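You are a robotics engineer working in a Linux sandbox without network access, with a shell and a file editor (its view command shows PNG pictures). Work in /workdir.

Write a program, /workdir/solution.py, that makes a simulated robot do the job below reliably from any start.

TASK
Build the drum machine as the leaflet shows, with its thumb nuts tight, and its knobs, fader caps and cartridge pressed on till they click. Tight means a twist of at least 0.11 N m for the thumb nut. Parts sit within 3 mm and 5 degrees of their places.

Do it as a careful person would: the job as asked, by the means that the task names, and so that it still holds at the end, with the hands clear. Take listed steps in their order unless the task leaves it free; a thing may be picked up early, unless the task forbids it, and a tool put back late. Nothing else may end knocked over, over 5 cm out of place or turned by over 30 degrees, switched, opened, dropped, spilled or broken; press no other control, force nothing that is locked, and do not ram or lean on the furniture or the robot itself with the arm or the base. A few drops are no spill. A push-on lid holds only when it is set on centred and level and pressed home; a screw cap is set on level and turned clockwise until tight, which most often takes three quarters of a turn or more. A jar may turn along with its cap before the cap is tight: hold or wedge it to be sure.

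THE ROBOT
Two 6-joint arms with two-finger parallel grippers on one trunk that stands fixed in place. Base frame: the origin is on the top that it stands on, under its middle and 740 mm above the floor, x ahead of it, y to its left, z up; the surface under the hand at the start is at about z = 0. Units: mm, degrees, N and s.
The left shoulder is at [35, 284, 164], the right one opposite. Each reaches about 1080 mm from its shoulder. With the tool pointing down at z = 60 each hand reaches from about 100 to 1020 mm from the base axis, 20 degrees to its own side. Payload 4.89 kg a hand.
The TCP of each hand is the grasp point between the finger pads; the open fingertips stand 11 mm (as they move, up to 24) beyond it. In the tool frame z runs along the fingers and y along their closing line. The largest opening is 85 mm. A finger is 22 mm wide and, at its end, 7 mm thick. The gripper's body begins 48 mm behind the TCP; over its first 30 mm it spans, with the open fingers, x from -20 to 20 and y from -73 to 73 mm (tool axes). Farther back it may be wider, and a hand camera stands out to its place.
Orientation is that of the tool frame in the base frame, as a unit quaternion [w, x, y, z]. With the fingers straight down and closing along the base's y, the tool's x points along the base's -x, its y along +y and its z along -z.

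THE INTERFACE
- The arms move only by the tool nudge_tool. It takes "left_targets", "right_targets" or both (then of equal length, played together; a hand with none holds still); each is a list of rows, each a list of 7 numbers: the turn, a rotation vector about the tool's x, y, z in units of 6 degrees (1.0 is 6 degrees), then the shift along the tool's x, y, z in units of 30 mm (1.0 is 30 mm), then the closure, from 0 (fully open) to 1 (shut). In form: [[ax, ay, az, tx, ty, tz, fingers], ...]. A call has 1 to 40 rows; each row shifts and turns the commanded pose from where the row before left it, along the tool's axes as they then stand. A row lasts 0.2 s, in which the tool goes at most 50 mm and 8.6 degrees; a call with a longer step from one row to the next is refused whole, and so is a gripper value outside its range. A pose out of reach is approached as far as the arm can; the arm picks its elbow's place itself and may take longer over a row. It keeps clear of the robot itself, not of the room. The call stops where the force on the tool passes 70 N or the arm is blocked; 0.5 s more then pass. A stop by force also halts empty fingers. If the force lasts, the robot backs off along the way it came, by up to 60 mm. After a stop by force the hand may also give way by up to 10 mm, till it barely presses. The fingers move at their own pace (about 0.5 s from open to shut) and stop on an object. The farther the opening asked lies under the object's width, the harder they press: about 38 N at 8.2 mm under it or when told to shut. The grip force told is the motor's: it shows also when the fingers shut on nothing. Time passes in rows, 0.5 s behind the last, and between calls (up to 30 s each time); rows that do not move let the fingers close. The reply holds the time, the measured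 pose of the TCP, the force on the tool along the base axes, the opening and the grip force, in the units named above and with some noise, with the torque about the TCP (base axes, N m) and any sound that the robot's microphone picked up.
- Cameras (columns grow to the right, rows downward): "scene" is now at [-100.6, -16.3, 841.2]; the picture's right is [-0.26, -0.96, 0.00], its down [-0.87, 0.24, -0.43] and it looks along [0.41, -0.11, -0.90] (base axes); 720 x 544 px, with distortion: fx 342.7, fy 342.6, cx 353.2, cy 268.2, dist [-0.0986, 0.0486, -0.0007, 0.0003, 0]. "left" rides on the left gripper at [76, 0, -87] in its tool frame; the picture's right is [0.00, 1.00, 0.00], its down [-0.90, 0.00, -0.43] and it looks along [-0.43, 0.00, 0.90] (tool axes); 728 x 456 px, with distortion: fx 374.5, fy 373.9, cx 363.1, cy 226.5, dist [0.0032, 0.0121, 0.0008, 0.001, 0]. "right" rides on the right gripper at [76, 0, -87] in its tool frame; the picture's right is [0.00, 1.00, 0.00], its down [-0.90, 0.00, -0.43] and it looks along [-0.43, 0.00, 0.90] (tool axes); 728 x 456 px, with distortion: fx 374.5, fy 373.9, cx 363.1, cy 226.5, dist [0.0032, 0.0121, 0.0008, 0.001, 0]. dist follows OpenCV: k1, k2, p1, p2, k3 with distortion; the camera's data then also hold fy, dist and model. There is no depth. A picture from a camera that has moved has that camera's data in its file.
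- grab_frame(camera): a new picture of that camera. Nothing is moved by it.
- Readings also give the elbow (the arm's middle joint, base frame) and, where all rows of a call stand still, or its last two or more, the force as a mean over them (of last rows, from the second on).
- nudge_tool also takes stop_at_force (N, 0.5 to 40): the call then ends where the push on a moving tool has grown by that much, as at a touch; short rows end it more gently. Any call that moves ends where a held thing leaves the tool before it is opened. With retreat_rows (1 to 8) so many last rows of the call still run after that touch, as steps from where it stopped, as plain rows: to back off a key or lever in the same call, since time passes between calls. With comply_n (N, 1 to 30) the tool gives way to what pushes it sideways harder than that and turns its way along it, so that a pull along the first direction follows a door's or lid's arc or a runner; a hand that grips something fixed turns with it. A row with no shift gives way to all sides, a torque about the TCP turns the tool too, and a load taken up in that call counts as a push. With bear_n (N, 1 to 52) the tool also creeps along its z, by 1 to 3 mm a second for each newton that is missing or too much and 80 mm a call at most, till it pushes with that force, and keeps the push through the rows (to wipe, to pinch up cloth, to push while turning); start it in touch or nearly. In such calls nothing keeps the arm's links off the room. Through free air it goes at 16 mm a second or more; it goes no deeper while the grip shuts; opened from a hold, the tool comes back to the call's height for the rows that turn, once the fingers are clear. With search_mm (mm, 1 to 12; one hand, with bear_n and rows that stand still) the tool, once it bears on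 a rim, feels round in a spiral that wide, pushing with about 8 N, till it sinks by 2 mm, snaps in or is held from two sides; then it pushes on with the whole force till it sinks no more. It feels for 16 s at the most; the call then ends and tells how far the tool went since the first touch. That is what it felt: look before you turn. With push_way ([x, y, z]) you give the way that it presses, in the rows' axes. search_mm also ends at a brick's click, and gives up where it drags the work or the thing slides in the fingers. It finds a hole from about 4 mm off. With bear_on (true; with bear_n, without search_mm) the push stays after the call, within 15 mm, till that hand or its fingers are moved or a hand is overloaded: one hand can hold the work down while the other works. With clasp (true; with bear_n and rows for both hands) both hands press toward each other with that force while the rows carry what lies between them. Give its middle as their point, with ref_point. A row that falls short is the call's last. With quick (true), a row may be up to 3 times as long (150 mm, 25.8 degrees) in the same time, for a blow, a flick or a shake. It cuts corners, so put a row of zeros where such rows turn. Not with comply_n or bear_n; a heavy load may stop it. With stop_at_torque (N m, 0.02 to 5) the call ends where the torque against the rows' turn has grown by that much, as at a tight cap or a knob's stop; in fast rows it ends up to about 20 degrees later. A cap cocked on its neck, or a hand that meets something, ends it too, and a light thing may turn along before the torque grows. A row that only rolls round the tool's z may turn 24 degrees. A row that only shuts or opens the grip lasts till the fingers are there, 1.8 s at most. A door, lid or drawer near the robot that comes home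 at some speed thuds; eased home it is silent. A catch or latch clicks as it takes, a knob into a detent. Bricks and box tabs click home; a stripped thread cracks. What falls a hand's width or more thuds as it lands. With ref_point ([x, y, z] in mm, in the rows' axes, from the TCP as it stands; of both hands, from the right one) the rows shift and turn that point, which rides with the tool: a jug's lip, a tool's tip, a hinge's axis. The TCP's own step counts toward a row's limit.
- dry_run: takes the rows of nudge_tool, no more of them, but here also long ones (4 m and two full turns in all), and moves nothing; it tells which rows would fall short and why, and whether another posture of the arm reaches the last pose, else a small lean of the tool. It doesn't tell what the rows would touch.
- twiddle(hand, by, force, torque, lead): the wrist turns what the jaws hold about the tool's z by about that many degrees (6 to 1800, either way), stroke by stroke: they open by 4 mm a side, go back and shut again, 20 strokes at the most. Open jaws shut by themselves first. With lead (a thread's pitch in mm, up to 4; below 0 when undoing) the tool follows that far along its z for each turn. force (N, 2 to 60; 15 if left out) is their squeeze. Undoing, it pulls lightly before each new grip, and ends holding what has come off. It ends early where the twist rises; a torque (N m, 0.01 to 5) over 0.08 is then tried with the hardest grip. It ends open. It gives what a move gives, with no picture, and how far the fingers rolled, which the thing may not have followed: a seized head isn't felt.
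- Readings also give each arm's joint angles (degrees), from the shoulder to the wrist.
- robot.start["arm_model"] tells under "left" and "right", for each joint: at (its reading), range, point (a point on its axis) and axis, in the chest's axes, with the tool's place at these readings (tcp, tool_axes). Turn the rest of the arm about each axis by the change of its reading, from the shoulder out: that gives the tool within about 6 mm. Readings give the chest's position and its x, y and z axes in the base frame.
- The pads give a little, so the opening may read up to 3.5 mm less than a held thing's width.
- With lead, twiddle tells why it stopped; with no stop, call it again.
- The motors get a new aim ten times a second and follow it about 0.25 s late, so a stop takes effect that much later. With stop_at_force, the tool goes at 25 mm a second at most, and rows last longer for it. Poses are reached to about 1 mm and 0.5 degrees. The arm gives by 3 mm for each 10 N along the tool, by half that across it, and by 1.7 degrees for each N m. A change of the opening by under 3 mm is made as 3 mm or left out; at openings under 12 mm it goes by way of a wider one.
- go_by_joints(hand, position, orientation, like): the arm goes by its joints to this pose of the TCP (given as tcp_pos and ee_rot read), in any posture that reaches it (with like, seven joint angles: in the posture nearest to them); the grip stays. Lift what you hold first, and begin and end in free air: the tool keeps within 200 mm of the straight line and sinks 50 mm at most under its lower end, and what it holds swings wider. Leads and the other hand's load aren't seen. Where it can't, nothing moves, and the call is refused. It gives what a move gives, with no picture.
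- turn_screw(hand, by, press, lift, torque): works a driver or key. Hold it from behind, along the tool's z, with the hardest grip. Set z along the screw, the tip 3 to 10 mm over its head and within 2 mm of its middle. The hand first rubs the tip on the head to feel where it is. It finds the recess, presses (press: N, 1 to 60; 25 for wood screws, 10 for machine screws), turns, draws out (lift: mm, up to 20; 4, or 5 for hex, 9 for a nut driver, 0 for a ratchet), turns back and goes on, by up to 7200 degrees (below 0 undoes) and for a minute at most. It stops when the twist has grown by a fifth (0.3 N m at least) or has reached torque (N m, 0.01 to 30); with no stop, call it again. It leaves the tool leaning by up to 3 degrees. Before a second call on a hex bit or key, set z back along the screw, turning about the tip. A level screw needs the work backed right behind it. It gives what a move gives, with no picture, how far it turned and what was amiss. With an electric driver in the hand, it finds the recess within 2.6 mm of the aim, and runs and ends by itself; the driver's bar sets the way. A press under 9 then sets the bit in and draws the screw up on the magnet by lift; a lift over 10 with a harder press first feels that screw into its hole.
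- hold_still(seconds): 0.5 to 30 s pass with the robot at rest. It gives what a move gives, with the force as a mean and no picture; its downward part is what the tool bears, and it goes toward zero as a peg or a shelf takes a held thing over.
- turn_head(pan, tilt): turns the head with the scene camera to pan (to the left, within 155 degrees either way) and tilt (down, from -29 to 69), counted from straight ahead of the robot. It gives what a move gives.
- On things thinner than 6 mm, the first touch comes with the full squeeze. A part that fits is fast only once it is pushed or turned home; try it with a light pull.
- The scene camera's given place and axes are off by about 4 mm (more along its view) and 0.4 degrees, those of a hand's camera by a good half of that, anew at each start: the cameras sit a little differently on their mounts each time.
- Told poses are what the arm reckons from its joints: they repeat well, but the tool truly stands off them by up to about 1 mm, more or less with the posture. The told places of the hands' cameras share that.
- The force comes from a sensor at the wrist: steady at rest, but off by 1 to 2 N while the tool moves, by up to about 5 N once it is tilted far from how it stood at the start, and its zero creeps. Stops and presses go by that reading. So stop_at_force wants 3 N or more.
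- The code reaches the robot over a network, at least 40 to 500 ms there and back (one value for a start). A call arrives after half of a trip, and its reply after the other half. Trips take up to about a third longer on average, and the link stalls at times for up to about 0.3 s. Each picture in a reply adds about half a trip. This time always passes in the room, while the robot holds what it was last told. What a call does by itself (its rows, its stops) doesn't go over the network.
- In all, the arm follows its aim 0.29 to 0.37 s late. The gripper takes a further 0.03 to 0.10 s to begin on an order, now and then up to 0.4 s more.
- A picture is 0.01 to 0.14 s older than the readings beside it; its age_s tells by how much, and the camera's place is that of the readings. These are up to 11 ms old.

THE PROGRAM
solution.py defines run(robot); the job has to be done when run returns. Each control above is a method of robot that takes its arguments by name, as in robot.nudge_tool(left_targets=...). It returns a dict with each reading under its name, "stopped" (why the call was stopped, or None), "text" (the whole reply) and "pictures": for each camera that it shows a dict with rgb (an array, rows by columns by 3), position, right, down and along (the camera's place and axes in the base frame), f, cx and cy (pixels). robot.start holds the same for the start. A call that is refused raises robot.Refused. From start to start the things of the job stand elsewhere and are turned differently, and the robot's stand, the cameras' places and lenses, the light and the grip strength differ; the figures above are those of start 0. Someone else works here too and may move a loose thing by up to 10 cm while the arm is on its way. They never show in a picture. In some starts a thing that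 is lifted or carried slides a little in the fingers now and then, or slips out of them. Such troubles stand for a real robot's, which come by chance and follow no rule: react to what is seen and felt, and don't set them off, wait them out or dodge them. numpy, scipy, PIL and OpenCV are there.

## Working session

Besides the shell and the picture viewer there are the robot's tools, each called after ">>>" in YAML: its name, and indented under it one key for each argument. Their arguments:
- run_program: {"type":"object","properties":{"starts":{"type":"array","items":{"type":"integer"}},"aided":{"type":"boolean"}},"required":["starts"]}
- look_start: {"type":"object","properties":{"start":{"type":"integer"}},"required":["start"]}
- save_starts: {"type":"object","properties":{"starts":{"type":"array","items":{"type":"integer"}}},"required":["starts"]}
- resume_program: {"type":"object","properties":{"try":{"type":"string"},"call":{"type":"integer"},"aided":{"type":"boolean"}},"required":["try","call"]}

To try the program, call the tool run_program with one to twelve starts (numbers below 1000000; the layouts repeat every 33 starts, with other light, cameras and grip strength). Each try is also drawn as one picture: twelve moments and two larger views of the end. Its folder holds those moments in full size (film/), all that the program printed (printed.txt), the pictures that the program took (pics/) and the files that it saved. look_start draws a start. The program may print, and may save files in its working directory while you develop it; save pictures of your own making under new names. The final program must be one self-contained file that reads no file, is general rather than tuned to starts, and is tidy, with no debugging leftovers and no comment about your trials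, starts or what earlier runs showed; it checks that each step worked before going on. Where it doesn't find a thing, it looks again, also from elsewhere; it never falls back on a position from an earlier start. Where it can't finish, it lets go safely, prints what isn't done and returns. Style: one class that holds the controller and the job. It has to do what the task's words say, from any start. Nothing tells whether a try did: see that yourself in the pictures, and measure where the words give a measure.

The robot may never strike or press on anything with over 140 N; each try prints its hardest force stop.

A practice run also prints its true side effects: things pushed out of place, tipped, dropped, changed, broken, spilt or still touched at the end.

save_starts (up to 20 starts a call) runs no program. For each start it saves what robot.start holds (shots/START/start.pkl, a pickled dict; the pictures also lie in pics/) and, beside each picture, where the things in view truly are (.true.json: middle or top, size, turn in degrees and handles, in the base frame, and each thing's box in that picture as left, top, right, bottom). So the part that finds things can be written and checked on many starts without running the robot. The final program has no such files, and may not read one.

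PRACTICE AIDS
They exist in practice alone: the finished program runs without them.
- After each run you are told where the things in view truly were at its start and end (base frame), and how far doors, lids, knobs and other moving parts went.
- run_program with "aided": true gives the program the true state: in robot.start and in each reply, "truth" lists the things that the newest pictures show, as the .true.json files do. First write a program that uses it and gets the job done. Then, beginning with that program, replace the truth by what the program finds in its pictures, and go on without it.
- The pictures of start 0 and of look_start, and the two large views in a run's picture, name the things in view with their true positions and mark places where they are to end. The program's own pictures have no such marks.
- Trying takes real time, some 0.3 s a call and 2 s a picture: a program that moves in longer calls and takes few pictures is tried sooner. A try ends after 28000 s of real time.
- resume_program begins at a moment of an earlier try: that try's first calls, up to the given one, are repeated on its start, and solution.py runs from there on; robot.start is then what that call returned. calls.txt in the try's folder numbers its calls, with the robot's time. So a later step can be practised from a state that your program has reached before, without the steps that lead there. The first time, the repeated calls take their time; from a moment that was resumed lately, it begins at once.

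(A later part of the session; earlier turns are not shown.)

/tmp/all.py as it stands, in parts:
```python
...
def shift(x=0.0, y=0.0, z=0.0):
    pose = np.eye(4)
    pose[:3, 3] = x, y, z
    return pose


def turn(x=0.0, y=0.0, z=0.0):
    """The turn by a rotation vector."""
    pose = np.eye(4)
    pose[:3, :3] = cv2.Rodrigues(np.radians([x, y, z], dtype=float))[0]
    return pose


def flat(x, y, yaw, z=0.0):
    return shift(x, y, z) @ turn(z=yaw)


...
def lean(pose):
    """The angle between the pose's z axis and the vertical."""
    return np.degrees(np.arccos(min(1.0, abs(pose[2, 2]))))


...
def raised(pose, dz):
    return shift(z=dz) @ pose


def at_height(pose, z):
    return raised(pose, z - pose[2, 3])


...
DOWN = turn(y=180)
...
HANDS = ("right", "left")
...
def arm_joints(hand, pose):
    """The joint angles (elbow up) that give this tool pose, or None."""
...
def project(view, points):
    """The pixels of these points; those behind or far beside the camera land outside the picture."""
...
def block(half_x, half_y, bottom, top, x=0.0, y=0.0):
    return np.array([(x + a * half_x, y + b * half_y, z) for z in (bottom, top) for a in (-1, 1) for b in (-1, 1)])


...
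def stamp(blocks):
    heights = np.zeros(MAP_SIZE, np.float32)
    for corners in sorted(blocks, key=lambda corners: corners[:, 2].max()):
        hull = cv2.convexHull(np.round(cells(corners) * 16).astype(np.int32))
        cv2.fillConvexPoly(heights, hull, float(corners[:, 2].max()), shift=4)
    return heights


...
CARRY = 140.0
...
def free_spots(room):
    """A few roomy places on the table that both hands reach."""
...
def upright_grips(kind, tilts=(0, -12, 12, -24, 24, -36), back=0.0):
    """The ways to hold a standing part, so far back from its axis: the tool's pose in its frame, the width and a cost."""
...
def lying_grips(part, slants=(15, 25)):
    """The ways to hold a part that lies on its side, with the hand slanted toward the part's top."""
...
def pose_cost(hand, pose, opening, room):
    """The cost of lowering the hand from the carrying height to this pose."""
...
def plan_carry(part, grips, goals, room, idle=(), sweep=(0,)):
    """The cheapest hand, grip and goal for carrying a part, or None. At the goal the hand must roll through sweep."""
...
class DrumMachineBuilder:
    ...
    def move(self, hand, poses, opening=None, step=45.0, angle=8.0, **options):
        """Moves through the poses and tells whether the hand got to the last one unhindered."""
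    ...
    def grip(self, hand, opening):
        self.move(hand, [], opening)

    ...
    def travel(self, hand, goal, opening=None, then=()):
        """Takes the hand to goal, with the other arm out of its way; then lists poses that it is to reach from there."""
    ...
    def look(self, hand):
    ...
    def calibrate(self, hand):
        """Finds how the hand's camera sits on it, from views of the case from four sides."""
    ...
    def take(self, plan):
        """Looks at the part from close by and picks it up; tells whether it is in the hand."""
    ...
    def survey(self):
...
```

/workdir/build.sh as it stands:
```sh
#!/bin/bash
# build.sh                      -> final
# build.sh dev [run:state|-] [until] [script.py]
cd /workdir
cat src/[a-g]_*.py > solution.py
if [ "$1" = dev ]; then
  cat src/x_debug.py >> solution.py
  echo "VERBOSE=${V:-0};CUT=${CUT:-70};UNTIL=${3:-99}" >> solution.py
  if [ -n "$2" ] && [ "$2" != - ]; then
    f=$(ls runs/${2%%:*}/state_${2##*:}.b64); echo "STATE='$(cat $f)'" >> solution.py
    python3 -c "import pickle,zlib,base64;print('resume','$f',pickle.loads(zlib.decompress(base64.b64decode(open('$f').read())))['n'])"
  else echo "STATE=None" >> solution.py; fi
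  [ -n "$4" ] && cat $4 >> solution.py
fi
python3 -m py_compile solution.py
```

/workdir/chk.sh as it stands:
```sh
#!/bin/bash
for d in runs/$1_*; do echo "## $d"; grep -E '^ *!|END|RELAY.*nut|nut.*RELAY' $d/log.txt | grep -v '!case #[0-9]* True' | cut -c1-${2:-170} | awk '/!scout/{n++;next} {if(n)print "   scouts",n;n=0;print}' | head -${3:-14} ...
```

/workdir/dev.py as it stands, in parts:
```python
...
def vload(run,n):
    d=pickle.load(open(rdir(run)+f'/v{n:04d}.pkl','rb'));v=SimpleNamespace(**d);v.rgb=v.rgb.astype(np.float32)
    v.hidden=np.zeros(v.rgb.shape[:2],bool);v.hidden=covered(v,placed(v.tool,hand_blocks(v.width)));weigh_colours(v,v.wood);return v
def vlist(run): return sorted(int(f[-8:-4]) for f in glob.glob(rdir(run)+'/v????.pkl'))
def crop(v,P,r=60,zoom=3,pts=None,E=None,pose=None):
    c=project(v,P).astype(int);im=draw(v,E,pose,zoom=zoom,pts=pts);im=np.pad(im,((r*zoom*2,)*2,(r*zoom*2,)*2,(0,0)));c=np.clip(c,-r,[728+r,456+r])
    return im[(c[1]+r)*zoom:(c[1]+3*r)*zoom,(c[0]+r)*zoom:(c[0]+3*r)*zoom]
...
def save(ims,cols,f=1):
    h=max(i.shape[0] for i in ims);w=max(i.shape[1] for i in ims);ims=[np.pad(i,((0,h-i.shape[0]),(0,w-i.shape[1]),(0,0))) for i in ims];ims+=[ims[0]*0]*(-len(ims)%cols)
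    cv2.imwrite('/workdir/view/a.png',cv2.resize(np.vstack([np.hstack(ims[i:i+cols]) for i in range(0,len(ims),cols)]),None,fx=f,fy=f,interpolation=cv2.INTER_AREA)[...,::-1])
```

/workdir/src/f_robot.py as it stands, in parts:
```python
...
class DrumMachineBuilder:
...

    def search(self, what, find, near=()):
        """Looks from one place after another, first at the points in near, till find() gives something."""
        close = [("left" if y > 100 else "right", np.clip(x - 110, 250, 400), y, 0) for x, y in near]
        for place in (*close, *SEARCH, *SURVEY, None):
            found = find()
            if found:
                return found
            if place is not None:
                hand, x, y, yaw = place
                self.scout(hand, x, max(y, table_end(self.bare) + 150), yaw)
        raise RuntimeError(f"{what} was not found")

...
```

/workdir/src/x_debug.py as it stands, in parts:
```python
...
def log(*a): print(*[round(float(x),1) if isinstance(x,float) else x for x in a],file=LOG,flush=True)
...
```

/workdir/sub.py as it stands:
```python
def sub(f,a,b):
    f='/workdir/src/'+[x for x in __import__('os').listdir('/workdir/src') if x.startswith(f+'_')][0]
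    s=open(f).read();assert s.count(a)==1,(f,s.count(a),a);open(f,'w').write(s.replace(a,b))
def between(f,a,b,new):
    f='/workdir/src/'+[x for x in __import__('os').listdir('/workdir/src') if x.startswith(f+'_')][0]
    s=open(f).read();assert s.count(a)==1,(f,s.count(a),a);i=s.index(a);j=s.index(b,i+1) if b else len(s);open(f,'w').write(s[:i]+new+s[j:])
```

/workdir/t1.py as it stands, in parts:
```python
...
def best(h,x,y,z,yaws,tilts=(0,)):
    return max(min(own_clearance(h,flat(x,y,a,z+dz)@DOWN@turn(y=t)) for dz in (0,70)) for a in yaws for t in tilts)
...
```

>>> run_program:
  starts: [13,22,23,24,25,26,27,28]
  aided: true

```text
start 13: the program ran to its end; ended at 1622 s after 547 calls; force stops 1, the hardest at 70 N; side effects: none; picture: runs/033_start13/film.png
truly, at the start (base frame, mm): drum machine case middle [306.0, -269.0, 25.0], turned -92.0 degrees; red pad middle [366.0, -61.0, 15.0], turned -7.0 degrees; red pad middle [173.0, 164.0, 15.0], turned 90.0 degrees; yellow pad middle [455.0, -49.0, 15.0], turned 13.0 degrees; yellow pad middle [399.0, 111.0, 15.0], turned -101.0 degrees; green pad middle [146.0, -95.0, 15.0], turned -136.0 degrees; green pad middle [449.0, -258.0, 15.0], turned 135.0 degrees; blue pad middle [487.0, -133.0, 15.0], turned -110.0 degrees; blue pad middle [539.0, 45.0, 15.0], turned 143.0 degrees; top panel middle [110.0, -708.0, 18.0], turned -90.0 degrees; thumb nut middle [121.0, -173.0, 8.0], turned 169.0 degrees; thumb nut middle [107.0, -34.0, 8.0], turned -130.0 degrees; thumb nut middle [156.0, -8.0, 8.0], turned 166.0 degrees; thumb nut middle [214.0, -19.0, 8.0], turned -19.0 degrees; red knob middle [603.0, -26.0, 9.0], turned 77.0 degrees; yellow knob middle [284.0, -69.0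, 9.0], turned -176.0 degrees
truly, at the end (base frame, mm): drum machine case middle [306.0, -268.0, 25.0], turned -92.0 degrees; red pad middle [253.0, -174.0, 29.0], turned -2.0 degrees; red pad middle [297.0, -176.0, 29.0], turned 88.0 degrees; yellow pad middle [296.0, -220.0, 29.0], turned -2.0 degrees; yellow pad middle [252.0, -218.0, 29.0], turned 178.0 degrees; green pad middle [251.0, -262.0, 29.0], turned -92.0 degrees; green pad middle [295.0, -264.0, 29.0], turned 88.0 degrees; blue pad middle [294.0, -307.0, 29.0], turned -92.0 degrees; blue pad middle [249.0, -306.0, 29.0], turned 88.0 degrees; top panel middle [306.0, -269.0, 52.0], turned -92.0 degrees; thumb nut middle [240.0, -136.0, 44.0], turned 149.0 degrees; thumb nut middle [371.0, -400.0, 44.0], turned -150.0 degrees; thumb nut middle [232.0, -396.0, 44.0], turned 124.0 degrees; thumb nut middle [380.0, -140.0, 44.0], turned -80.0 degrees; red knob middle [359.0, -178.0, 47.0], turned 45.0 degrees; yellow knob middle [357.0, -222.0, 47.0], turned 172.0 degrees
The drum machine is built.

start 22: the program ran to its end; ended at 1686 s after 547 calls; force stops 0; side effects: none; picture: runs/033_start22/film.png
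truly, at the start (base frame, mm): drum machine case middle [318.0, -215.0, 25.0], turned -90.0 degrees; red pad middle [99.0, 234.0, 15.0], turned 149.0 degrees; red pad middle [139.0, -85.0, 15.0], turned 1.0 degrees; yellow pad middle [98.0, 139.0, 15.0], turned 67.0 degrees; yellow pad middle [423.0, 58.0, 15.0], turned 80.0 degrees; green pad middle [389.0, 222.0, 15.0], turned 23.0 degrees; green pad middle [327.0, 37.0, 15.0], turned -51.0 degrees; blue pad middle [575.0, 184.0, 15.0], turned -123.0 degrees; blue pad middle [304.0, 219.0, 15.0], turned 171.0 degrees; top panel middle [337.0, -585.0, 18.0], turned -42.0 degrees; thumb nut middle [495.0, -56.0, 8.0], turned -143.0 degrees; thumb nut middle [86.0, -89.0, 8.0], turned 81.0 degrees; thumb nut middle [414.0, -4.0, 8.0], turned 8.0 degrees; thumb nut middle [235.0, 176.0, 8.0], turned 48.0 degrees; red knob middle [435.0, -187.0, 9.0], turned 59.0 degrees; yellow knob middle [510.0, 167.0, 9.0], turned 48.0 degrees
truly, at the end (base frame, mm): drum machine case middle [316.0, -215.0, 25.0], turned -89.0 degrees; red pad middle [260.0, -124.0, 29.0], turned 91.0 degrees; red pad middle [304.0, -123.0, 29.0], turned 1.0 degrees; yellow pad middle [304.0, -168.0, 29.0], turned 1.0 degrees; yellow pad middle [261.0, -168.0, 29.0], turned 91.0 degrees; green pad middle [305.0, -211.0, 29.0], turned 1.0 degrees; green pad middle [261.0, -212.0, 29.0], turned -89.0 degrees; blue pad middle [305.0, -255.0, 29.0], turned -179.0 degrees; blue pad middle [261.0, -256.0, 29.0], turned 91.0 degrees; top panel middle [316.0, -216.0, 52.0], turned -89.0 degrees; thumb nut middle [244.0, -86.0, 44.0], turned 155.0 degrees; thumb nut middle [387.0, -344.0, 44.0], turned 61.0 degrees; thumb nut middle [247.0, -346.0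, 44.0], turned -54.0 degrees; thumb nut middle [384.0, -84.0, 44.0], turned -17.0 degrees; red knob middle [365.0, -123.0, 47.0], turned 48.0 degrees; yellow knob middle [365.0, -167.0, 47.0], turned 23.0 degrees
The drum machine is built.

start 23: the program ran to its end; ended at 1151 s after 367 calls; force stops 0; side effects: none; picture: runs/033_start23/film.png
truly, at the start (base frame, mm): drum machine case middle [316.0, -265.0, 25.0], turned -94.0 degrees; red pad middle [125.0, -249.0, 15.0], turned -113.0 degrees; red pad middle [244.0, -67.0, 15.0], turned -58.0 degrees; yellow pad middle [220.0, 129.0, 15.0], turned 131.0 degrees; yellow pad middle [545.0, 115.0, 15.0], turned -156.0 degrees; green pad middle [274.0, 22.0, 15.0], turned -34.0 degrees; green pad middle [206.0, 58.0, 15.0], turned 163.0 degrees; blue pad middle [469.0, 40.0, 15.0], turned 0.0 degrees; blue pad middle [149.0, -137.0, 15.0], turned 33.0 degrees; top panel middle [266.0, -690.0, 18.0], turned -85.0 degrees; thumb nut middle [353.0, -54.0, 8.0], turned 110.0 degrees; thumb nut middle [381.0, -7.0, 8.0], turned -89.0 degrees; thumb nut middle [306.0, -29.0, 8.0], turned 122.0 degrees; thumb nut middle [417.0, -66.0, 8.0], turned 70.0 degrees; red knob middle [422.0, 58.0, 9.0], turned -21.0 degrees; yellow knob middle [478.0, -150.0, 9.0], turned 107.0 degrees
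truly, at the end (base frame, mm): drum machine case middle [313.0, -261.0, 25.0], turned -93.0 degrees; red pad middle [307.0, -169.0, 29.0], turned -93.0 degrees; red pad middle [263.0, -167.0, 29.0], turned -3.0 degrees; yellow pad middle [305.0, -213.0, 29.0], turned 87.0 degrees; yellow pad middle [261.0, -210.0, 29.0], turned 177.0 degrees; green pad middle [303.0, -257.0, 29.0], turned -93.0 degrees; green pad middle [259.0, -254.0, 29.0], turned 87.0 degrees; blue pad middle [256.0, -298.0, 29.0], turned -3.0 degrees; blue pad middle [300.0, -300.0, 29.0], turned -3.0 degrees; top panel middle [313.0, -260.0, 52.0], turned -93.0 degrees; thumb nut middle [376.0, -395.0, 44.0], turned 68.0 degrees; thumb nut middle [390.0, -135.0, 44.0], turned -141.0 degrees; thumb nut middle [268.0, -90.0, 9.0], turned -146.0 degrees; thumb nut middle [236.0, -387.0, 44.0], turned 14.0 degrees; red knob middle [422.0, 58.0, 9.0], turned -21.0 degrees; yellow knob middle [478.0, -150.0, 9.0], turned 107.0 degrees
Stopped: a yellow nut that a hand can carry was not found. Not done: thumb nut, red knob, yellow knob, green knob, blue knob, fader cap, fader cap, cartridge.

start 24: the program ran to its end; ended at 966 s after 525 calls; force stops 0; side effects: none; picture: runs/033_start24/film.png
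truly, at the start (base frame, mm): drum machine case middle [322.0, -125.0, 25.0], turned -89.0 degrees; red pad middle [275.0, 137.0, 15.0], turned 31.0 degrees; red pad middle [576.0, 179.0, 15.0], turned 108.0 degrees; yellow pad middle [153.0, -59.0, 15.0], turned 113.0 degrees; yellow pad middle [300.0, 275.0, 15.0], turned -63.0 degrees; green pad middle [235.0, 299.0, 15.0], turned -138.0 degrees; green pad middle [464.0, -19.0, 15.0], turned 176.0 degrees; blue pad middle [217.0, 136.0, 15.0], turned -111.0 degrees; blue pad middle [483.0, 282.0, 15.0], turned -18.0 degrees; top panel middle [336.0, -491.0, 18.0], turned -121.0 degrees; thumb nut middle [507.0, -158.0, 8.0], turned 161.0 degrees; thumb nut middle [376.0, 64.0, 8.0], turned 69.0 degrees; thumb nut middle [362.0, 206.0, 8.0], turned -171.0 degrees; thumb nut middle [206.0, 73.0, 8.0], turned 115.0 degrees; red knob middle [439.0, 155.0, 9.0], turned 155.0 degrees; yellow knob middle [108.0, 53.0, 9.0], turned -137.0 degrees
truly, at the end (base frame, mm): drum machine case middle [318.0, -125.0, 25.0], turned -88.0 degrees; red pad middle [305.0, -33.0, 29.0], turned 2.0 degrees; red pad middle [261.0, -35.0, 29.0], turned 92.0 degrees; yellow pad middle [262.0, -79.0, 29.0], turned 91.0 degrees; yellow pad middle [305.0, -78.0, 29.0], turned -88.0 degrees; green pad middle [308.0, -122.0, 29.0], turned -178.0 degrees; green pad middle [263.0, -123.0, 29.0], turned -178.0 degrees; blue pad middle [309.0, -165.0, 29.0], turned -178.0 degrees; blue pad middle [221.0, 150.0, 15.0], turned -90.0 degrees; top panel middle [336.0, -491.0, 18.0], turned -121.0 degrees; thumb nut middle [507.0, -158.0, 8.0], turned 161.0 degrees; thumb nut middle [376.0, 64.0, 8.0], turned 69.0 degrees; thumb nut middle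 [362.0, 206.0, 8.0], turned -171.0 degrees; thumb nut middle [206.0, 73.0, 8.0], turned 115.0 degrees; red knob middle [439.0, 155.0, 9.0], turned 155.0 degrees; yellow knob middle [108.0, 53.0, 9.0], turned -137.0 degrees
Stopped: the blue pad did not go on. Not done: blue pad, blue pad, panel, thumb nut, thumb nut, thumb nut, thumb nut, red knob, yellow knob, green knob, blue knob, fader cap, fader cap, cartridge.

start 25: the program ran to its end; ended at 1590 s after 517 calls; force stops 0; side effects: none; picture: runs/033_start25/film.png
truly, at the start (base frame, mm): drum machine case middle [307.0, -220.0, 25.0], turned -85.0 degrees; red pad middle [398.0, 203.0, 15.0], turned 155.0 degrees; red pad middle [324.0, 155.0, 15.0], turned -180.0 degrees; yellow pad middle [114.0, -252.0, 15.0], turned 15.0 degrees; yellow pad middle [59.0, 98.0, 15.0], turned -162.0 degrees; green pad middle [80.0, 31.0, 15.0], turned -168.0 degrees; green pad middle [70.0, -85.0, 15.0], turned 100.0 degrees; blue pad middle [243.0, 164.0, 15.0], turned 71.0 degrees; blue pad middle [498.0, 9.0, 15.0], turned -80.0 degrees; top panel middle [328.0, -622.0, 18.0], turned 23.0 degrees; thumb nut middle [451.0, -94.0, 8.0], turned 2.0 degrees; thumb nut middle [392.0, 103.0, 8.0], turned 41.0 degrees; thumb nut middle [203.0, 41.0, 8.0], turned -107.0 degrees; thumb nut middle [432.0, 43.0, 8.0], turned -70.0 degrees; red knob middle [361.0, 11.0, 9.0], turned -22.0 degrees; yellow knob middle [130.0, -122.0, 9.0], turned 37.0 degrees
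truly, at the end (base frame, mm): drum machine case middle [306.0, -219.0, 25.0], turned -86.0 degrees; red pad middle [288.0, -128.0, 29.0], turned 94.0 degrees; red pad middle [244.0, -131.0, 29.0], turned -176.0 degrees; yellow pad middle [247.0, -175.0, 29.0], turned 4.0 degrees; yellow pad middle [292.0, -172.0, 29.0], turned -176.0 degrees; green pad middle [251.0, -219.0, 29.0], turned -176.0 degrees; green pad middle [295.0, -215.0, 29.0], turned 94.0 degrees; blue pad middle [254.0, -263.0, 29.0], turned 4.0 degrees; blue pad middle [298.0, -260.0, 29.0], turned -86.0 degrees; top panel middle [306.0, -219.0, 52.0], turned -86.0 degrees; thumb nut middle [246.0, -354.0, 44.0], turned -52.0 degrees; thumb nut middle [226.0, -95.0, 44.0], turned -16.0 degrees; thumb nut middle [366.0, -84.0, 44.0], turned -167.0 degrees; thumb nut middle [385.0, -344.0, 44.0], turned -125.0 degrees; red knob middle [349.0, -124.0, 47.0], turned -30.0 degrees; yellow knob middle [352.0, -168.0, 47.0], turned 52.0 degrees
The drum machine is built.

start 26: the program ran to its end; ended at 1603 s after 514 calls; force stops 0; side effects: none; picture: runs/033_start26/film.png
truly, at the start (base frame, mm): drum machine case middle [322.0, -200.0, 25.0], turned -91.0 degrees; red pad middle [489.0, -123.0, 15.0], turned 106.0 degrees; red pad middle [279.0, 165.0, 15.0], turned -86.0 degrees; yellow pad middle [200.0, -208.0, 15.0], turned 174.0 degrees; yellow pad middle [121.0, -207.0, 15.0], turned 171.0 degrees; green pad middle [444.0, 162.0, 15.0], turned 70.0 degrees; green pad middle [316.0, 52.0, 15.0], turned 59.0 degrees; blue pad middle [405.0, 78.0, 15.0], turned -135.0 degrees; blue pad middle [337.0, 211.0, 15.0], turned 171.0 degrees; top panel middle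 [290.0, -571.0, 18.0], turned 24.0 degrees; thumb nut middle [380.0, 1.0, 8.0], turned 84.0 degrees; thumb nut middle [387.0, 134.0, 8.0], turned 112.0 degrees; thumb nut middle [199.0, 112.0, 8.0], turned -168.0 degrees; thumb nut middle [137.0, -60.0, 8.0], turned -108.0 degrees; red knob middle [136.0, 0.0, 9.0], turned -48.0 degrees; yellow knob middle [570.0, 108.0, 9.0], turned -93.0 degrees
truly, at the end (base frame, mm): drum machine case middle [320.0, -198.0, 25.0], turned -91.0 degrees; red pad middle [311.0, -107.0, 29.0], turned 89.0 degrees; red pad middle [267.0, -106.0, 29.0], turned -91.0 degrees; yellow pad middle [266.0, -150.0, 29.0], turned 179.0 degrees; yellow pad middle [310.0, -150.0, 29.0], turned 179.0 degrees; green pad middle [309.0, -194.0, 29.0], turned -1.0 degrees; green pad middle [265.0, -194.0, 29.0], turned -1.0 degrees; blue pad middle [309.0, -238.0, 29.0], turned 179.0 degrees; blue pad middle [264.0, -238.0, 29.0], turned 180.0 degrees; top panel middle [320.0, -199.0, 52.0], turned -90.0 degrees; thumb nut middle [249.0, -328.0, 44.0], turned 24.0 degrees; thumb nut middle [252.0, -68.0, 44.0], turned 48.0 degrees; thumb nut middle [392.0, -69.0, 44.0], turned 127.0 degrees; thumb nut middle [389.0, -329.0, 44.0], turned -134.0 degrees; red knob middle [371.0, -107.0, 47.0], turned -38.0 degrees; yellow knob middle [371.0, -151.0, 47.0], turned -124.0 degrees
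The drum machine is built.

start 27: the program ran to its end; ended at 1519 s after 496 calls; force stops 0; side effects: none; picture: runs/033_start27/film.png
truly, at the start (base frame, mm): drum machine case middle [313.0, -100.0, 25.0], turned -90.0 degrees; red pad middle [557.0, 255.0, 15.0], turned 163.0 degrees; red pad middle [230.0, 192.0, 15.0], turned -61.0 degrees; yellow pad middle [189.0, -187.0, 15.0], turned -72.0 degrees; yellow pad middle [488.0, 248.0, 15.0], turned -7.0 degrees; green pad middle [57.0, 103.0, 15.0], turned -2.0 degrees; green pad middle [273.0, 260.0, 15.0], turned -15.0 degrees; blue pad middle [450.0, -35.0, 15.0], turned 176.0 degrees; blue pad middle [157.0, -36.0, 15.0], turned 100.0 degrees; top panel middle [304.0, -492.0, 18.0], turned -21.0 degrees; thumb nut middle [441.0, 108.0, 8.0], turned -113.0 degrees; thumb nut middle [477.0, -102.0, 8.0], turned 97.0 degrees; thumb nut middle [430.0, 259.0, 8.0], turned -27.0 degrees; red knob middle [190.0, 83.0, 9.0], turned 44.0 degrees; yellow knob middle [459.0, 326.0, 9.0], turned -109.0 degrees; green knob middle [148.0, 132.0, 9.0], turned 97.0 degrees
truly, at the end (base frame, mm): drum machine case middle [311.0, -101.0, 25.0], turned -91.0 degrees; red pad middle [257.0, -8.0, 29.0], turned 89.0 degrees; red pad middle [301.0, -9.0, 29.0], turned -91.0 degrees; yellow pad middle [256.0, -52.0, 29.0], turned -91.0 degrees; yellow pad middle [300.0, -52.0, 29.0], turned -91.0 degrees; green pad middle [300.0, -97.0, 29.0], turned -1.0 degrees; green pad middle [256.0, -96.0, 29.0], turned -91.0 degrees; blue pad middle [255.0, -140.0, 29.0], turned 179.0 degrees; blue pad middle [299.0, -140.0, 29.0], turned 89.0 degrees; top panel middle [311.0, -101.0,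 52.0], turned -91.0 degrees; thumb nut middle [239.0, -230.0, 44.0], turned -173.0 degrees; thumb nut middle [379.0, -231.0, 44.0], turned -4.0 degrees; thumb nut middle [242.0, 30.0, 44.0], turned -48.0 degrees; thumb nut middle [382.0, 28.0, 44.0], turned -36.0 degrees; red knob middle [362.0, -9.0, 47.0], turned 12.0 degrees; yellow knob middle [361.0, -53.0, 47.0], turned -120.0 degrees
The drum machine is built.

start 28: the program ran to its end; ended at 1779 s after 501 calls; force stops 0; side effects: none; picture: runs/033_start28/film.png
truly, at the start (base frame, mm): drum machine case middle [316.0, -143.0, 25.0], turned -87.0 degrees; red pad middle [372.0, 159.0, 15.0], turned -148.0 degrees; red pad middle [581.0, 225.0, 15.0], turned 142.0 degrees; yellow pad middle [599.0, 148.0, 15.0], turned 131.0 degrees; yellow pad middle [144.0, 225.0, 15.0], turned 17.0 degrees; green pad middle [71.0, -82.0, 15.0], turned -61.0 degrees; green pad middle [271.0, 63.0, 15.0], turned 145.0 degrees; blue pad middle [497.0, 183.0, 15.0], turned 103.0 degrees; blue pad middle [65.0, 171.0, 15.0], turned 159.0 degrees; top panel middle [348.0, -454.0, 18.0], turned 180.0 degrees; thumb nut middle [425.0, 258.0, 8.0], turned 176.0 degrees; thumb nut middle [184.0, -139.0, 8.0], turned -121.0 degrees; thumb nut middle [455.0, 61.0, 8.0], turned -47.0 degrees; thumb nut middle [352.0, 54.0, 8.0], turned -87.0 degrees; red knob middle [406.0, 90.0, 9.0], turned -19.0 degrees; yellow knob middle [77.0, 79.0, 9.0], turned 68.0 degrees
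truly, at the end (base frame, mm): drum machine case middle [312.0, -145.0, 25.0], turned -87.0 degrees; red pad middle [296.0, -54.0, 29.0], turned -178.0 degrees; red pad middle [252.0, -56.0, 29.0], turned 93.0 degrees; yellow pad middle [299.0, -97.0, 29.0], turned 93.0 degrees; yellow pad middle [255.0, -99.0, 29.0], turned 3.0 degrees; green pad middle [301.0, -142.0, 29.0], turned -87.0 degrees; green pad middle [257.0, -143.0, 29.0], turned 93.0 degrees; blue pad middle [259.0, -187.0, 29.0], turned 93.0 degrees; blue pad middle [303.0, -185.0, 29.0], turned 93.0 degrees; top panel middle [312.0, -145.0, 52.0], turned -87.0 degrees; thumb nut middle [388.0, -271.0, 44.0], turned 100.0 degrees; thumb nut middle [249.0, -278.0, 44.0], turned 161.0 degrees; thumb nut middle [236.0, -18.0, 44.0], turned -67.0 degrees; thumb nut middle [375.0, -11.0, 44.0], turned -126.0 degrees; red knob middle [357.0, -50.0, 47.0], turned -24.0 degrees; yellow knob middle [359.0, -94.0, 47.0], turned 20.0 degrees
The drum machine is built.
```

```bash
cd /workdir; ./chk.sh 033 190 12
```

```text
## runs/033_start13
  !#149 nudge l  [456.6, -70.8, 139.8] F [-0.5, 0.8, 0.0] w 0.0 stopped in row 5 (left hand): the held thing left the tool; the commanded pose is now the measured one {'heard': 'thud'}
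  !fly FAILED #149 left [ 292.9 -308.3  140.     0.1   -0.    87.7] [456.6 -70.8 139.8   0.   -0.3 124.7]
  !LOST #149 0.0 [456.6 -70.8 139.8   0.   -0.3 124.7]
   scouts 2
  !#241 nudge r {'stop_at_force': 6.15} [323.1, -402.3, 61.5] F [0.5, 0.9, -1.8] w 10.6 stopped in row 7 (right hand): the force on the tool passed its limit at 70 N (the readings are from a
  !take FAILED #396 32.0 seen True [464.2  96.8   0.    0.    0.   -0.4]
  !#473 nudge r  [414.2, -551.8, 139.6] F [0.5, 0.3, -0.3] w 0.0 stopped in row 7 (right hand): the held thing left the tool; the commanded pose is now the measured one {'heard': 'thud'}
  !LOST #473 0.0 [ 414.2 -551.8  139.6   -0.1  -14.8   11.2]
   scouts 1
END #547 t=1622
## runs/033_start22
  !LOST #60 0.0 [  99.1  232.7   41.5   -0.3    0.  -120.3]
  !take FAILED #62 39.9 seen True [ 99.  232.6   0.    0.    0.   59.7]
  !take FAILED #64 39.9 seen False [ 99.  232.6   0.    0.    0.   59.7]
  !insert #102 pad False [-1.4 -1.8  5.1]  case [ 317.2 -215.7   -0.2  -89.7]
  !#145 nudge r  [326.8, 35.9, 138.1] F [-0.2, -0.3, -0.1] w 0.0 stopped in row 6 (right hand): the held thing left the tool; the commanded pose is now the measured one 
  !LOST #145 0.0 [326.8  35.9 138.1  -0.4  -0.  129.1]
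   scouts 4
END #547 t=1686
## runs/033_start23
  !#71 nudge l  [544.4, 115.4, 139.4] F [-0.2, 0.3, -0.1] w 0.0 stopped in row 6 (left hand): the held thing left the tool; the commanded pose is now the measured one {'heard': 'thud'}
  !LOST #71 0.0 [544.4 115.4 139.4   0.1   0.2 114.1]
   scouts 2
  !#297 nudge l  [305.4, -28.9, 132.8] F [-0.8, -0.3, -0.1] w 0.0 stopped in row 6 (left hand): the held thing left the tool; the commanded pose is now the measured one 
  !LOST #297 0.0 [ 305.4  -28.9  132.8   -0.2    0.1 -169.2]
   scouts 15
END #367 t=1151
## runs/033_start24
   scouts 1
  !LOST #96 0.0 [153.  -58.8  41.8   0.3   0.  112.8]
  !take FAILED #98 40.0 seen True [152.8 -58.9   0.    0.    0.   22.8]
  !take FAILED #100 40.0 seen False [152.8 -58.9   0.    0.    0.   22.8]
  !insert #112 pad False [-0.6 -0.7  2.7]  case [ 322.1 -125.5   -0.1  -89.2]
  !insert #121 pad False [-1.3  0.1  3.1]  case [ 320.5 -125.9   -0.1  -88.6]
  !#185 nudge r {'stop_at_force': 6.01} [308.3, -166.3, 99.0] F [-0.1, 0.2, 0.5] w 0.0 stopped in row 5 (right hand): the held thing left the tool; the commanded pose is now the measured one
  !LOST #191 0.0 [ 307.8 -166.9   67.6   -0.3    0.    91.6]
  !insert #191 pad False [-0.2 -0.8 11.4]  case [ 317.8 -125.3    0.2  -88.2]
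  !insert #205 pad False [ 0.4  0.4 29.7]  case [ 317.5 -125.2    0.1  -88.2]
  !insert #211 pad False [-0.4 -0.1 29.4]  case [ 317.9 -125.3    0.3  -88.2]
  !insert #217 pad False [ 0.3 -0.  29.3]  case [ 318.  -125.3    0.4  -88.2]
## runs/033_start25
END #517 t=1590
## runs/033_start26
  !LOST #28 0.0 [ 488.9 -123.    41.2    0.     0.1   16.1]
  !take FAILED #30 40.0 seen True [ 489.3 -122.8    0.     0.     0.    15.8]
  !take FAILED #32 40.0 seen False [ 489.3 -122.8    0.     0.     0.    15.8]
END #514 t=1603
## runs/033_start27
END #496 t=1519
## runs/033_start28
  !take FAILED #283 31.9 seen True [424.4 259.2   0.    0.    0.   -0.3]
END #501 t=1779
```

```bash
cd /workdir && f(){ grep -E "^ *[.!]#?($2) |held #($2) |insert #($2) " runs/033_start$1/log.txt | cut -c1-${3:-135}; echo; }; f 24 '17[6-9]|18[0-7]'; f 13 '24[0-3]' 260; f 22 '9[4-9]|10[0-2]'; grep -h 'held #' runs/03[23]_*/log.txt | grep -E '\[\(array' | sed -E 's/.*held #[0-9]+ ([a-z]+).*array\(\[(.*)\]\), ([0-9]+).*/\1,\2,\3/' | awk -F, '$4<-1.8||$5>2||$2>2||$2<-2||$3>2||$3<-2' | tr '\n' ';'
```

```text
   .176 nudge r  [216.6, 135.8, 139.3] F [-0.2, -0.3, -0.2] w 40.0  
   .177 look r
   .178 nudge r  [217.0, 136.0, 114.8] F [-0.2, -0.3, 0.4] w 40.0  
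   .179 nudge r {'stop_at_force': 6.0} [216.8, 135.3, 42.0] F [-0.2, 0.0, 0.3] w 40.0  
   .180 nudge r  [217.2, 136.4, 41.9] F [0.0, -0.3, 1.5] w 26.8  
   .181 nudge r  [216.9, 135.6, 139.3] F [-0.1, -0.2, -0.5] w 26.8  
   .182 nudge r  [308.0, -166.5, 139.8] F [-0.3, 0.3, -0.3] w 26.8  
   .183 look r
  held #183 pad [ 0.2 -0.   0. ] [ 0.   0.2 -0. ] 0.86 62 [(array([0.1, 0.1, 0.2]), 0)]
   .184 nudge r  [308.0, -166.2, 119.9] F [0.0, 0.0, -0.3] w 26.8  
  !#185 nudge r {'stop_at_force': 6.01} [308.3, -166.3, 99.0] F [-0.1, 0.2, 0.5] w 0.0 stopped in row 5 (right hand): the held thing le
   .186 nudge r {'stop_at_force': 6.01} [307.3, -165.8, 72.9] F [0.0, -0.3, 0.3] w 0.0  
   .187 nudge r  [308.3, -166.1, 73.2] F [-0.4, 0.0, 0.3] w 0.0  

   .240 nudge r  [322.0, -401.1, 84.5] F [0.3, -0.3, -2.9] w 10.6  
  !#241 nudge r {'stop_at_force': 6.15} [323.1, -402.3, 61.5] F [0.5, 0.9, -1.8] w 10.6 stopped in row 7 (right hand): the force on the tool passed its limit at 70 N (the readings are from after the stop); the commande 
   .242 look r
   .243 nudge r  [323.1, -402.4, 61.8] F [0.2, -0.3, 1.1] w 19.5  

   .94 look r
  held #94 pad [0.7 0.4 1.3] [-0.1  1.   0. ] 0.72 55 [(array([ 1.1,  0.8, -4.8]), 1)]
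   .95 nudge r  [306.1, -167.5, 120.1] F [0.5, -1.0, -0.3] w 26.7  
   .96 nudge r {'stop_at_force': 6.01} [306.6, -168.0, 73.3] F [-0.8, -0.3, -0.2] w 26.7  
   .97 nudge r  [306.6, -168.0, 73.4] F [-0.7, -0.6, -0.2] w 26.7  
   .98 nudge r  [306.0, -167.3, 73.2] F [-0.6, -0.4, -0.5] w 26.7  
   .99 nudge r  [306.0, -167.3, 73.2] F [-0.2, -0.4, -0.7] w 26.7  
   .100 nudge r {'stop_at_force': 5.01} [305.9, -167.9, 60.9] F [-0.3, -0.4, 1.2] w 26.7 stopped in row 6 (right hand):  changed 
   .101 nudge r {'stop_at_force': 5.01} [306.0, -167.8, 60.9] F [-0.1, -0.7, 1.6] w 26.7 stopped in row 2 (right hand):  changed 
   .102 nudge r {'bear_n': 8, 'search_mm': 3} [304.7, -169.7, 60.8] F [-0.7, 3.8, -0.2] w 26.7  {'he right tool went since the first to
  !insert #102 pad False [-1.4 -1.8  5.1]  case [ 317.2 -215.7   -0.2  -89.7]

pad,-0.2, -0.5, -3. ,1;pad, 0.8, -1.1, -3.7,1;pad, 1.1,  0.8, -4.8,1;pad, 0.4,  0.3, -4.2,2;nut,-0.3, -0.1, -2.8,0;pad, 0.4,  0.2, -2.2,1;pad, 0. ,  0.4, -2.5,1;pad, 0.1, -0.1, -2. ,0;pad,-0.2,  0.1, -5.2,1;pad, 0.7,  0.9, -4.4,1;pad,-1.3, -0. , -2.4,0;
```

```bash
cd /workdir && cat > s1.py <<'E'
from dev import *
ims=[]
for n in vlist('033_start23'):
    if n<297: continue
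    v=vload('033_start23',n);p=project(v,np.array([268,-90,9.]))
    if 30<p[0]<700 and 30<p[1]<420 and not v.hidden[int(p[1]),int(p[0])]: ims.append(crop(v,[268,-90,9.],35,3))
print([t for t in v.truth if 'nut' in t['name']])
save(ims[:10],5)
E
python3 s1.py
```

```text
[{'name': 'thumb nut', 'centre': [376.0, -395.0, 44.0], 'size': [20.0, 20.0, 15.0], 'yaw': 68.0, 'tilt': 0, 'foot_top_z': [37.0, 52.0]}, {'name': 'thumb nut', 'centre': [390.0, -135.0, 44.0], 'size': [20.0, 20.0, 15.0], 'yaw': -141.0, 'tilt': 0, 'foot_top_z': [37.0, 52.0]}, {'name': 'thumb nut', 'centre': [268.0, -90.0, 9.0], 'size': [20.0, 20.0, 15.0], 'yaw': -146.0, 'tilt': 48, 'foot_top_z': [-6.0, 24.0]}, {'name': 'thumb nut', 'centre': [236.0, -387.0, 44.0], 'size': [20.0, 20.0, 15.0], 'yaw': 14.0, 'tilt': 0, 'foot_top_z': [37.0, 52.0]}]
```

View /workdir/view/a.png

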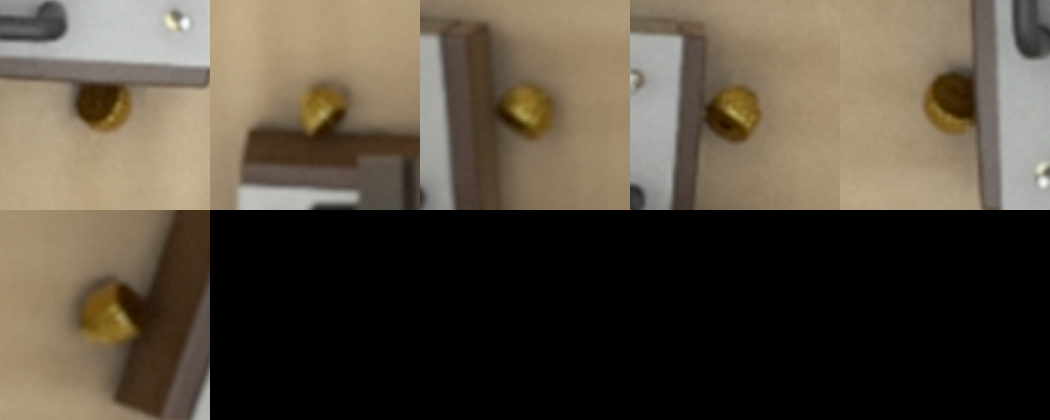

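```bash
cd /workdir && cp -r src src_v3
cat > s1.py <<'E'
from sub import *
sub('f','''    def search(self, what''','''    def views_round(self, spot):
        """Close views of a spot from up to three sides, by the hand that gets there best."""
        room = self.room()

        def best_poses(hand):
            return [min(((pose_cost(hand, pose, 0, room) + 0.3 * abs(swing) + 0.3 * (z - CARRY), pose)
                         for swing, slant, z in itertools.product((0, -30, 30), (-70, -35, 35, 70), (CARRY, 230))
                         for pose in [flat(*spot[:2], side + swing, z) @ shift(-135) @ turn(z=slant) @ shift(76) @ DOWN]),
                        key=lambda pair: pair[0]) for side in (0, 120, 240)]

        options = {hand: best_poses(hand) for hand in HANDS}
        hand = min(HANDS, key=lambda hand: sum(min(cost, 100) for cost, _ in options[hand]) + 30 * (hand not in self.mount))
        if hand not in self.mount:
            self.calibrate(hand)
        poses = sorted((pose for cost, pose in options[hand] if cost < 80), key=lambda pose: arm_joints(hand, pose)[5])
        return [self.look(hand) for pose in poses if self.travel(hand, pose, 0)]

    def search(self, what''')
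E
python3 s1.py; cat > e7.py <<'E'

def script(s):
    rng=np.random.default_rng(int(s.reading['left_joint angles'][0]*100)%1000)
    s.survey();out=[]
    todo=[p for p in s.loose if p.kind!='pad']+[p for p in s.loose if p.kind=='pad'][:5]
    for part in todo:
        if not any(part is p for p in s.loose): continue
        room=s.room(part);spots=free_spots(room)[:3]
        lying=lean(part.pose)>30
        grips=lying_grips(part) if lying else upright_grips(part.kind)
        goals=[(flat(*sp,0)@turn(z=y)@shift(*-part.pose[:2,3])@part.pose,0) for sp in spots for y in range(0,360,60)]
        plan=plan_carry(part,grips,goals,room)
        if plan is None or plan.cost>40 or not s.take(plan): continue
        h=plan.hand;T=plan.goal@plan.grip
        if not s.travel(h,at_height(T,140)): break
        for _ in range(20):
            D=at_height(T,rng.uniform(70,120))@turn(*rng.uniform(-1,1,2)*rng.choice([5,35,45]),0)
            if pose_cost(h,raised(D,-10),40,room)<10: break
        else: D=at_height(T,120)
        s.move(h,[D]);s.grip(h,plan.width+10);s.held=None;s.move(h,[at_height(T,260)],0);v=s.look(h)
        name=lambda t:part.kind in t['name'] and (part.kind not in('pad','knob') or part.colour in t['name'])
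        c=[t for t in s.robot.last.get('truth',[]) if name(t) and all(np.hypot(*(p.pose[:2,3]-t['centre'][:2]))>12 for p in s.loose) and all(np.hypot(*np.subtract(o['t']['centre'],t['centre'])[:2])>5 for o in out if o['t'])]
        spot=min((t['centre'] for t in c),key=lambda q:np.hypot(*(D[:2,3]-q[:2])),default=D[:3,3])
        n=s.robot.n;V=s.views_round(np.array(spot));tr=[t for t in s.robot.last.get('truth',[]) if name(t)]
        t=min(tr,key=lambda t:np.hypot(*np.subtract(t['centre'],spot)[:2]),default=None)
        out.append(dict(kind=part.kind,colour=part.colour,n=n,end=s.robot.n,t=t,drop=D));log('  !DROP',part.kind,part.colour,n,len(V),D[:3,3],round(lean(D)),t and (t['centre'],t['tilt']))
        pickle.dump(out,open('drops.pkl','wb'))
        if t: s.clutter|=stamp([block(12,12,0,9,*t['centre'][:2])])>0 if 0 else False
        if t: s.loose.append(SimpleNamespace(kind='pad',colour='x',pose=shift(*t['centre'][:2]),blind=[],seen=False,scale=9,oriented=True))
E
./build.sh dev - 99 e7.py
```

```text
(no output)
```

>>> run_program:
  starts: [9,14,25,27]
  aided: true

```text
start 9: the program ran to its end; ended at 836 s after 328 calls; force stops 0; side effects: none; picture: runs/034_start9/film.png
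truly, at the start (base frame, mm): drum machine case middle [324.0, -215.0, 25.0], turned -91.0 degrees; red pad middle [261.0, 26.0, 15.0], turned 135.0 degrees; red pad middle [73.0, -101.0, 15.0], turned -83.0 degrees; yellow pad middle [99.0, 51.0, 15.0], turned 109.0 degrees; yellow pad middle [360.0, 193.0, 15.0], turned -153.0 degrees; green pad middle [461.0, 158.0, 15.0], turned -96.0 degrees; green pad middle [127.0, -87.0, 15.0], turned 87.0 degrees; blue pad middle [218.0, 212.0, 15.0], turned -79.0 degrees; blue pad middle [531.0, 219.0, 15.0], turned -33.0 degrees; top panel middle [302.0, -562.0, 18.0], turned -150.0 degrees; thumb nut middle [355.0, 74.0, 8.0], turned 122.0 degrees; thumb nut middle [526.0, 35.0, 8.0], turned 144.0 degrees; thumb nut middle [476.0, -6.0, 8.0], turned -159.0 degrees; thumb nut middle [427.0, 102.0, 8.0], turned 13.0 degrees; red knob middle [131.0, 131.0, 9.0], turned 39.0 degrees; yellow knob middle [568.0, 37.0, 9.0], turned 90.0 degrees
truly, at the end (base frame, mm): drum machine case middle [324.0, -215.0, 25.0], turned -91.0 degrees; red pad middle [492.0, -50.0, 15.0], turned 165.0 degrees; red pad middle [280.0, 195.0, 15.0], turned -101.0 degrees; yellow pad middle [424.0, -260.0, 19.0], turned -99.0 degrees; yellow pad middle [354.0, 168.0, 15.0], turned 39.0 degrees; green pad middle [461.0, 158.0, 15.0], turned -96.0 degrees; green pad middle [477.0, 57.0, 15.0], turned 100.0 degrees; blue pad middle [218.0, 212.0, 15.0], turned -79.0 degrees; top panel middle [302.0, -562.0, 18.0], turned -150.0 degrees; thumb nut middle [309.0, 69.0, 8.0], turned 93.0 degrees; thumb nut middle [283.0, 113.0, 8.0], turned 150.0 degrees; thumb nut middle [206.0, 128.0, 8.0], turned -157.0 degrees; thumb nut middle [397.0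, 119.0, 8.0], turned 15.0 degrees; red knob middle [193.0, -21.0, 10.0], turned 121.0 degrees; yellow knob middle [400.0, 15.0, 9.0], turned 90.0 degrees; green knob middle [327.0, -6.0, 9.0], turned 39.0 degrees

start 14: the program ran to its end; ended at 738 s after 312 calls; force stops 0; side effects: none; picture: runs/034_start14/film.png
truly, at the start (base frame, mm): drum machine case middle [305.0, -236.0, 25.0], turned -99.0 degrees; red pad middle [148.0, 203.0, 15.0], turned -48.0 degrees; red pad middle [132.0, 135.0, 15.0], turned 56.0 degrees; yellow pad middle [343.0, 184.0, 15.0], turned 98.0 degrees; yellow pad middle [293.0, 11.0, 15.0], turned 18.0 degrees; green pad middle [464.0, -90.0, 15.0], turned -117.0 degrees; green pad middle [53.0, -140.0, 15.0], turned 14.0 degrees; blue pad middle [198.0, 82.0, 15.0], turned -22.0 degrees; blue pad middle [559.0, 127.0, 15.0], turned 75.0 degrees; top panel middle [377.0, -619.0, 18.0], turned 162.0 degrees; thumb nut middle [462.0, -27.0, 8.0], turned 131.0 degrees; thumb nut middle [447.0, 55.0, 8.0], turned -33.0 degrees; thumb nut middle [562.0, 60.0, 8.0], turned -125.0 degrees; thumb nut middle [373.0, -22.0, 8.0], turned -143.0 degrees; red knob middle [209.0, -22.0, 9.0], turned -87.0 degrees; yellow knob middle [475.0, 154.0, 9.0], turned -21.0 degrees
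truly, at the end (base frame, mm): drum machine case middle [305.0, -236.0, 25.0], turned -99.0 degrees; red pad middle [148.0, 203.0, 15.0], turned -48.0 degrees; red pad middle [142.0, 18.0, 15.0], turned 36.0 degrees; yellow pad middle [343.0, 184.0, 15.0], turned 98.0 degrees; yellow pad middle [319.0, 1.0, 15.0], turned 33.0 degrees; green pad middle [480.0, -211.0, 15.0], turned -71.0 degrees; green pad middle [53.0, -140.0, 15.0], turned 14.0 degrees; blue pad middle [202.0, -28.0, 15.0], turned 5.0 degrees; blue pad middle [404.0, 36.0, 15.0], turned -100.0 degrees; top panel middle [377.0, -619.0, 18.0], turned 162.0 degrees; thumb nut middle [442.0, -12.0, 8.0], turned 123.0 degrees; thumb nut middle [466.0, 93.0, 8.0], turned 33.0 degrees; thumb nut middle [562.0, 60.0, 8.0], turned -125.0 degrees; thumb nut middle [425.0, -23.0, 8.0], turned -49.0 degrees; red knob middle [178.0, -85.0, 10.0], turned -8.0 degrees; yellow knob middle [438.0, 182.0, 10.0], turned -42.0 degrees

start 25: the program ran to its end; ended at 762 s after 328 calls; force stops 0; side effects: none; picture: runs/034_start25/film.png
truly, at the start (base frame, mm): drum machine case middle [307.0, -220.0, 25.0], turned -85.0 degrees; red pad middle [398.0, 203.0, 15.0], turned 155.0 degrees; red pad middle [324.0, 155.0, 15.0], turned -180.0 degrees; yellow pad middle [114.0, -252.0, 15.0], turned 15.0 degrees; yellow pad middle [59.0, 98.0, 15.0], turned -162.0 degrees; green pad middle [80.0, 31.0, 15.0], turned -168.0 degrees; green pad middle [70.0, -85.0, 15.0], turned 100.0 degrees; blue pad middle [243.0, 164.0, 15.0], turned 71.0 degrees; blue pad middle [498.0, 9.0, 15.0], turned -80.0 degrees; top panel middle [328.0, -622.0, 18.0], turned 23.0 degrees; thumb nut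 middle [451.0, -94.0, 8.0], turned 2.0 degrees; thumb nut middle [392.0, 103.0, 8.0], turned 41.0 degrees; thumb nut middle [203.0, 41.0, 8.0], turned -107.0 degrees; thumb nut middle [432.0, 43.0, 8.0], turned -70.0 degrees; red knob middle [361.0, 11.0, 9.0], turned -22.0 degrees; yellow knob middle [130.0, -122.0, 9.0], turned 37.0 degrees
truly, at the end (base frame, mm): drum machine case middle [307.0, -220.0, 25.0], turned -85.0 degrees; red pad middle [398.0, 203.0, 15.0], turned 155.0 degrees; red pad middle [324.0, 155.0, 15.0], turned -180.0 degrees; yellow pad middle [173.0, 109.0, 15.0], turned 39.0 degrees; yellow pad middle [136.0, 130.0, 15.0], turned -88.0 degrees; green pad middle [214.0, 51.0, 15.0], turned -4.0 degrees; green pad middle [455.0, -153.0, 15.0], turned 40.0 degrees; blue pad middle [243.0, 164.0, 15.0], turned 71.0 degrees; blue pad middle [421.0, 50.0, 15.0], turned -126.0 degrees; top panel middle [328.0, -622.0, 18.0], turned 23.0 degrees; thumb nut middle [365.0, 4.0, 8.0], turned -5.0 degrees; thumb nut middle [454.0, -73.0, 8.0], turned 50.0 degrees; thumb nut middle [225.0, 8.0, 10.0], turned -173.0 degrees; thumb nut middle [456.0, 45.0, 10.0], turned -41.0 degrees; red knob middle [291.0, 65.0, 9.0], turned -25.0 degrees; yellow knob middle [420.0, 178.0, 9.0], turned 0.0 degrees

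start 27: the program ran to its end; ended at 671 s after 303 calls; force stops 0; side effects: none; picture: runs/034_start27/film.png
truly, at the start (base frame, mm): drum machine case middle [313.0, -100.0, 25.0], turned -90.0 degrees; red pad middle [557.0, 255.0, 15.0], turned 163.0 degrees; red pad middle [230.0, 192.0, 15.0], turned -61.0 degrees; yellow pad middle [189.0, -187.0, 15.0], turned -72.0 degrees; yellow pad middle [488.0, 248.0, 15.0], turned -7.0 degrees; green pad middle [57.0, 103.0, 15.0], turned -2.0 degrees; green pad middle [273.0, 260.0, 15.0], turned -15.0 degrees; blue pad middle [450.0, -35.0, 15.0], turned 176.0 degrees; blue pad middle [157.0, -36.0, 15.0], turned 100.0 degrees; top panel middle [304.0, -492.0, 18.0], turned -21.0 degrees; thumb nut middle [441.0, 108.0, 8.0], turned -113.0 degrees; thumb nut middle [477.0, -102.0, 8.0], turned 97.0 degrees; thumb nut middle [430.0, 259.0, 8.0], turned -27.0 degrees; red knob middle [190.0, 83.0, 9.0], turned 44.0 degrees; yellow knob middle [459.0, 326.0, 9.0], turned -109.0 degrees; green knob middle [148.0, 132.0, 9.0], turned 97.0 degrees
truly, at the end (base frame, mm): drum machine case middle [313.0, -100.0, 25.0], turned -90.0 degrees; red pad middle [419.0, 140.0, 15.0], turned -113.0 degrees; red pad middle [230.0, 192.0, 15.0], turned -61.0 degrees; yellow pad middle [371.0, 139.0, 15.0], turned -24.0 degrees; yellow pad middle [488.0, 248.0, 15.0], turned -7.0 degrees; green pad middle [348.0, 201.0, 15.0], turned 52.0 degrees; green pad middle [273.0, 260.0, 15.0], turned -15.0 degrees; blue pad middle [520.0, 24.0, 15.0], turned -8.0 degrees; blue pad middle [336.0, 77.0, 15.0], turned -58.0 degrees; top panel middle [304.0, -492.0, 18.0], turned -21.0 degrees; thumb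 nut middle [460.0, 150.0, 9.0], turned -84.0 degrees; thumb nut middle [222.0, 107.0, 10.0], turned -62.0 degrees; thumb nut middle [415.0, 206.0, 10.0], turned 32.0 degrees; thumb nut middle [299.0, 118.0, 8.0], turned 69.0 degrees; yellow knob middle [459.0, 326.0, 9.0], turned -109.0 degrees; green knob middle [298.0, 244.0, 10.0], turned -56.0 degrees
```

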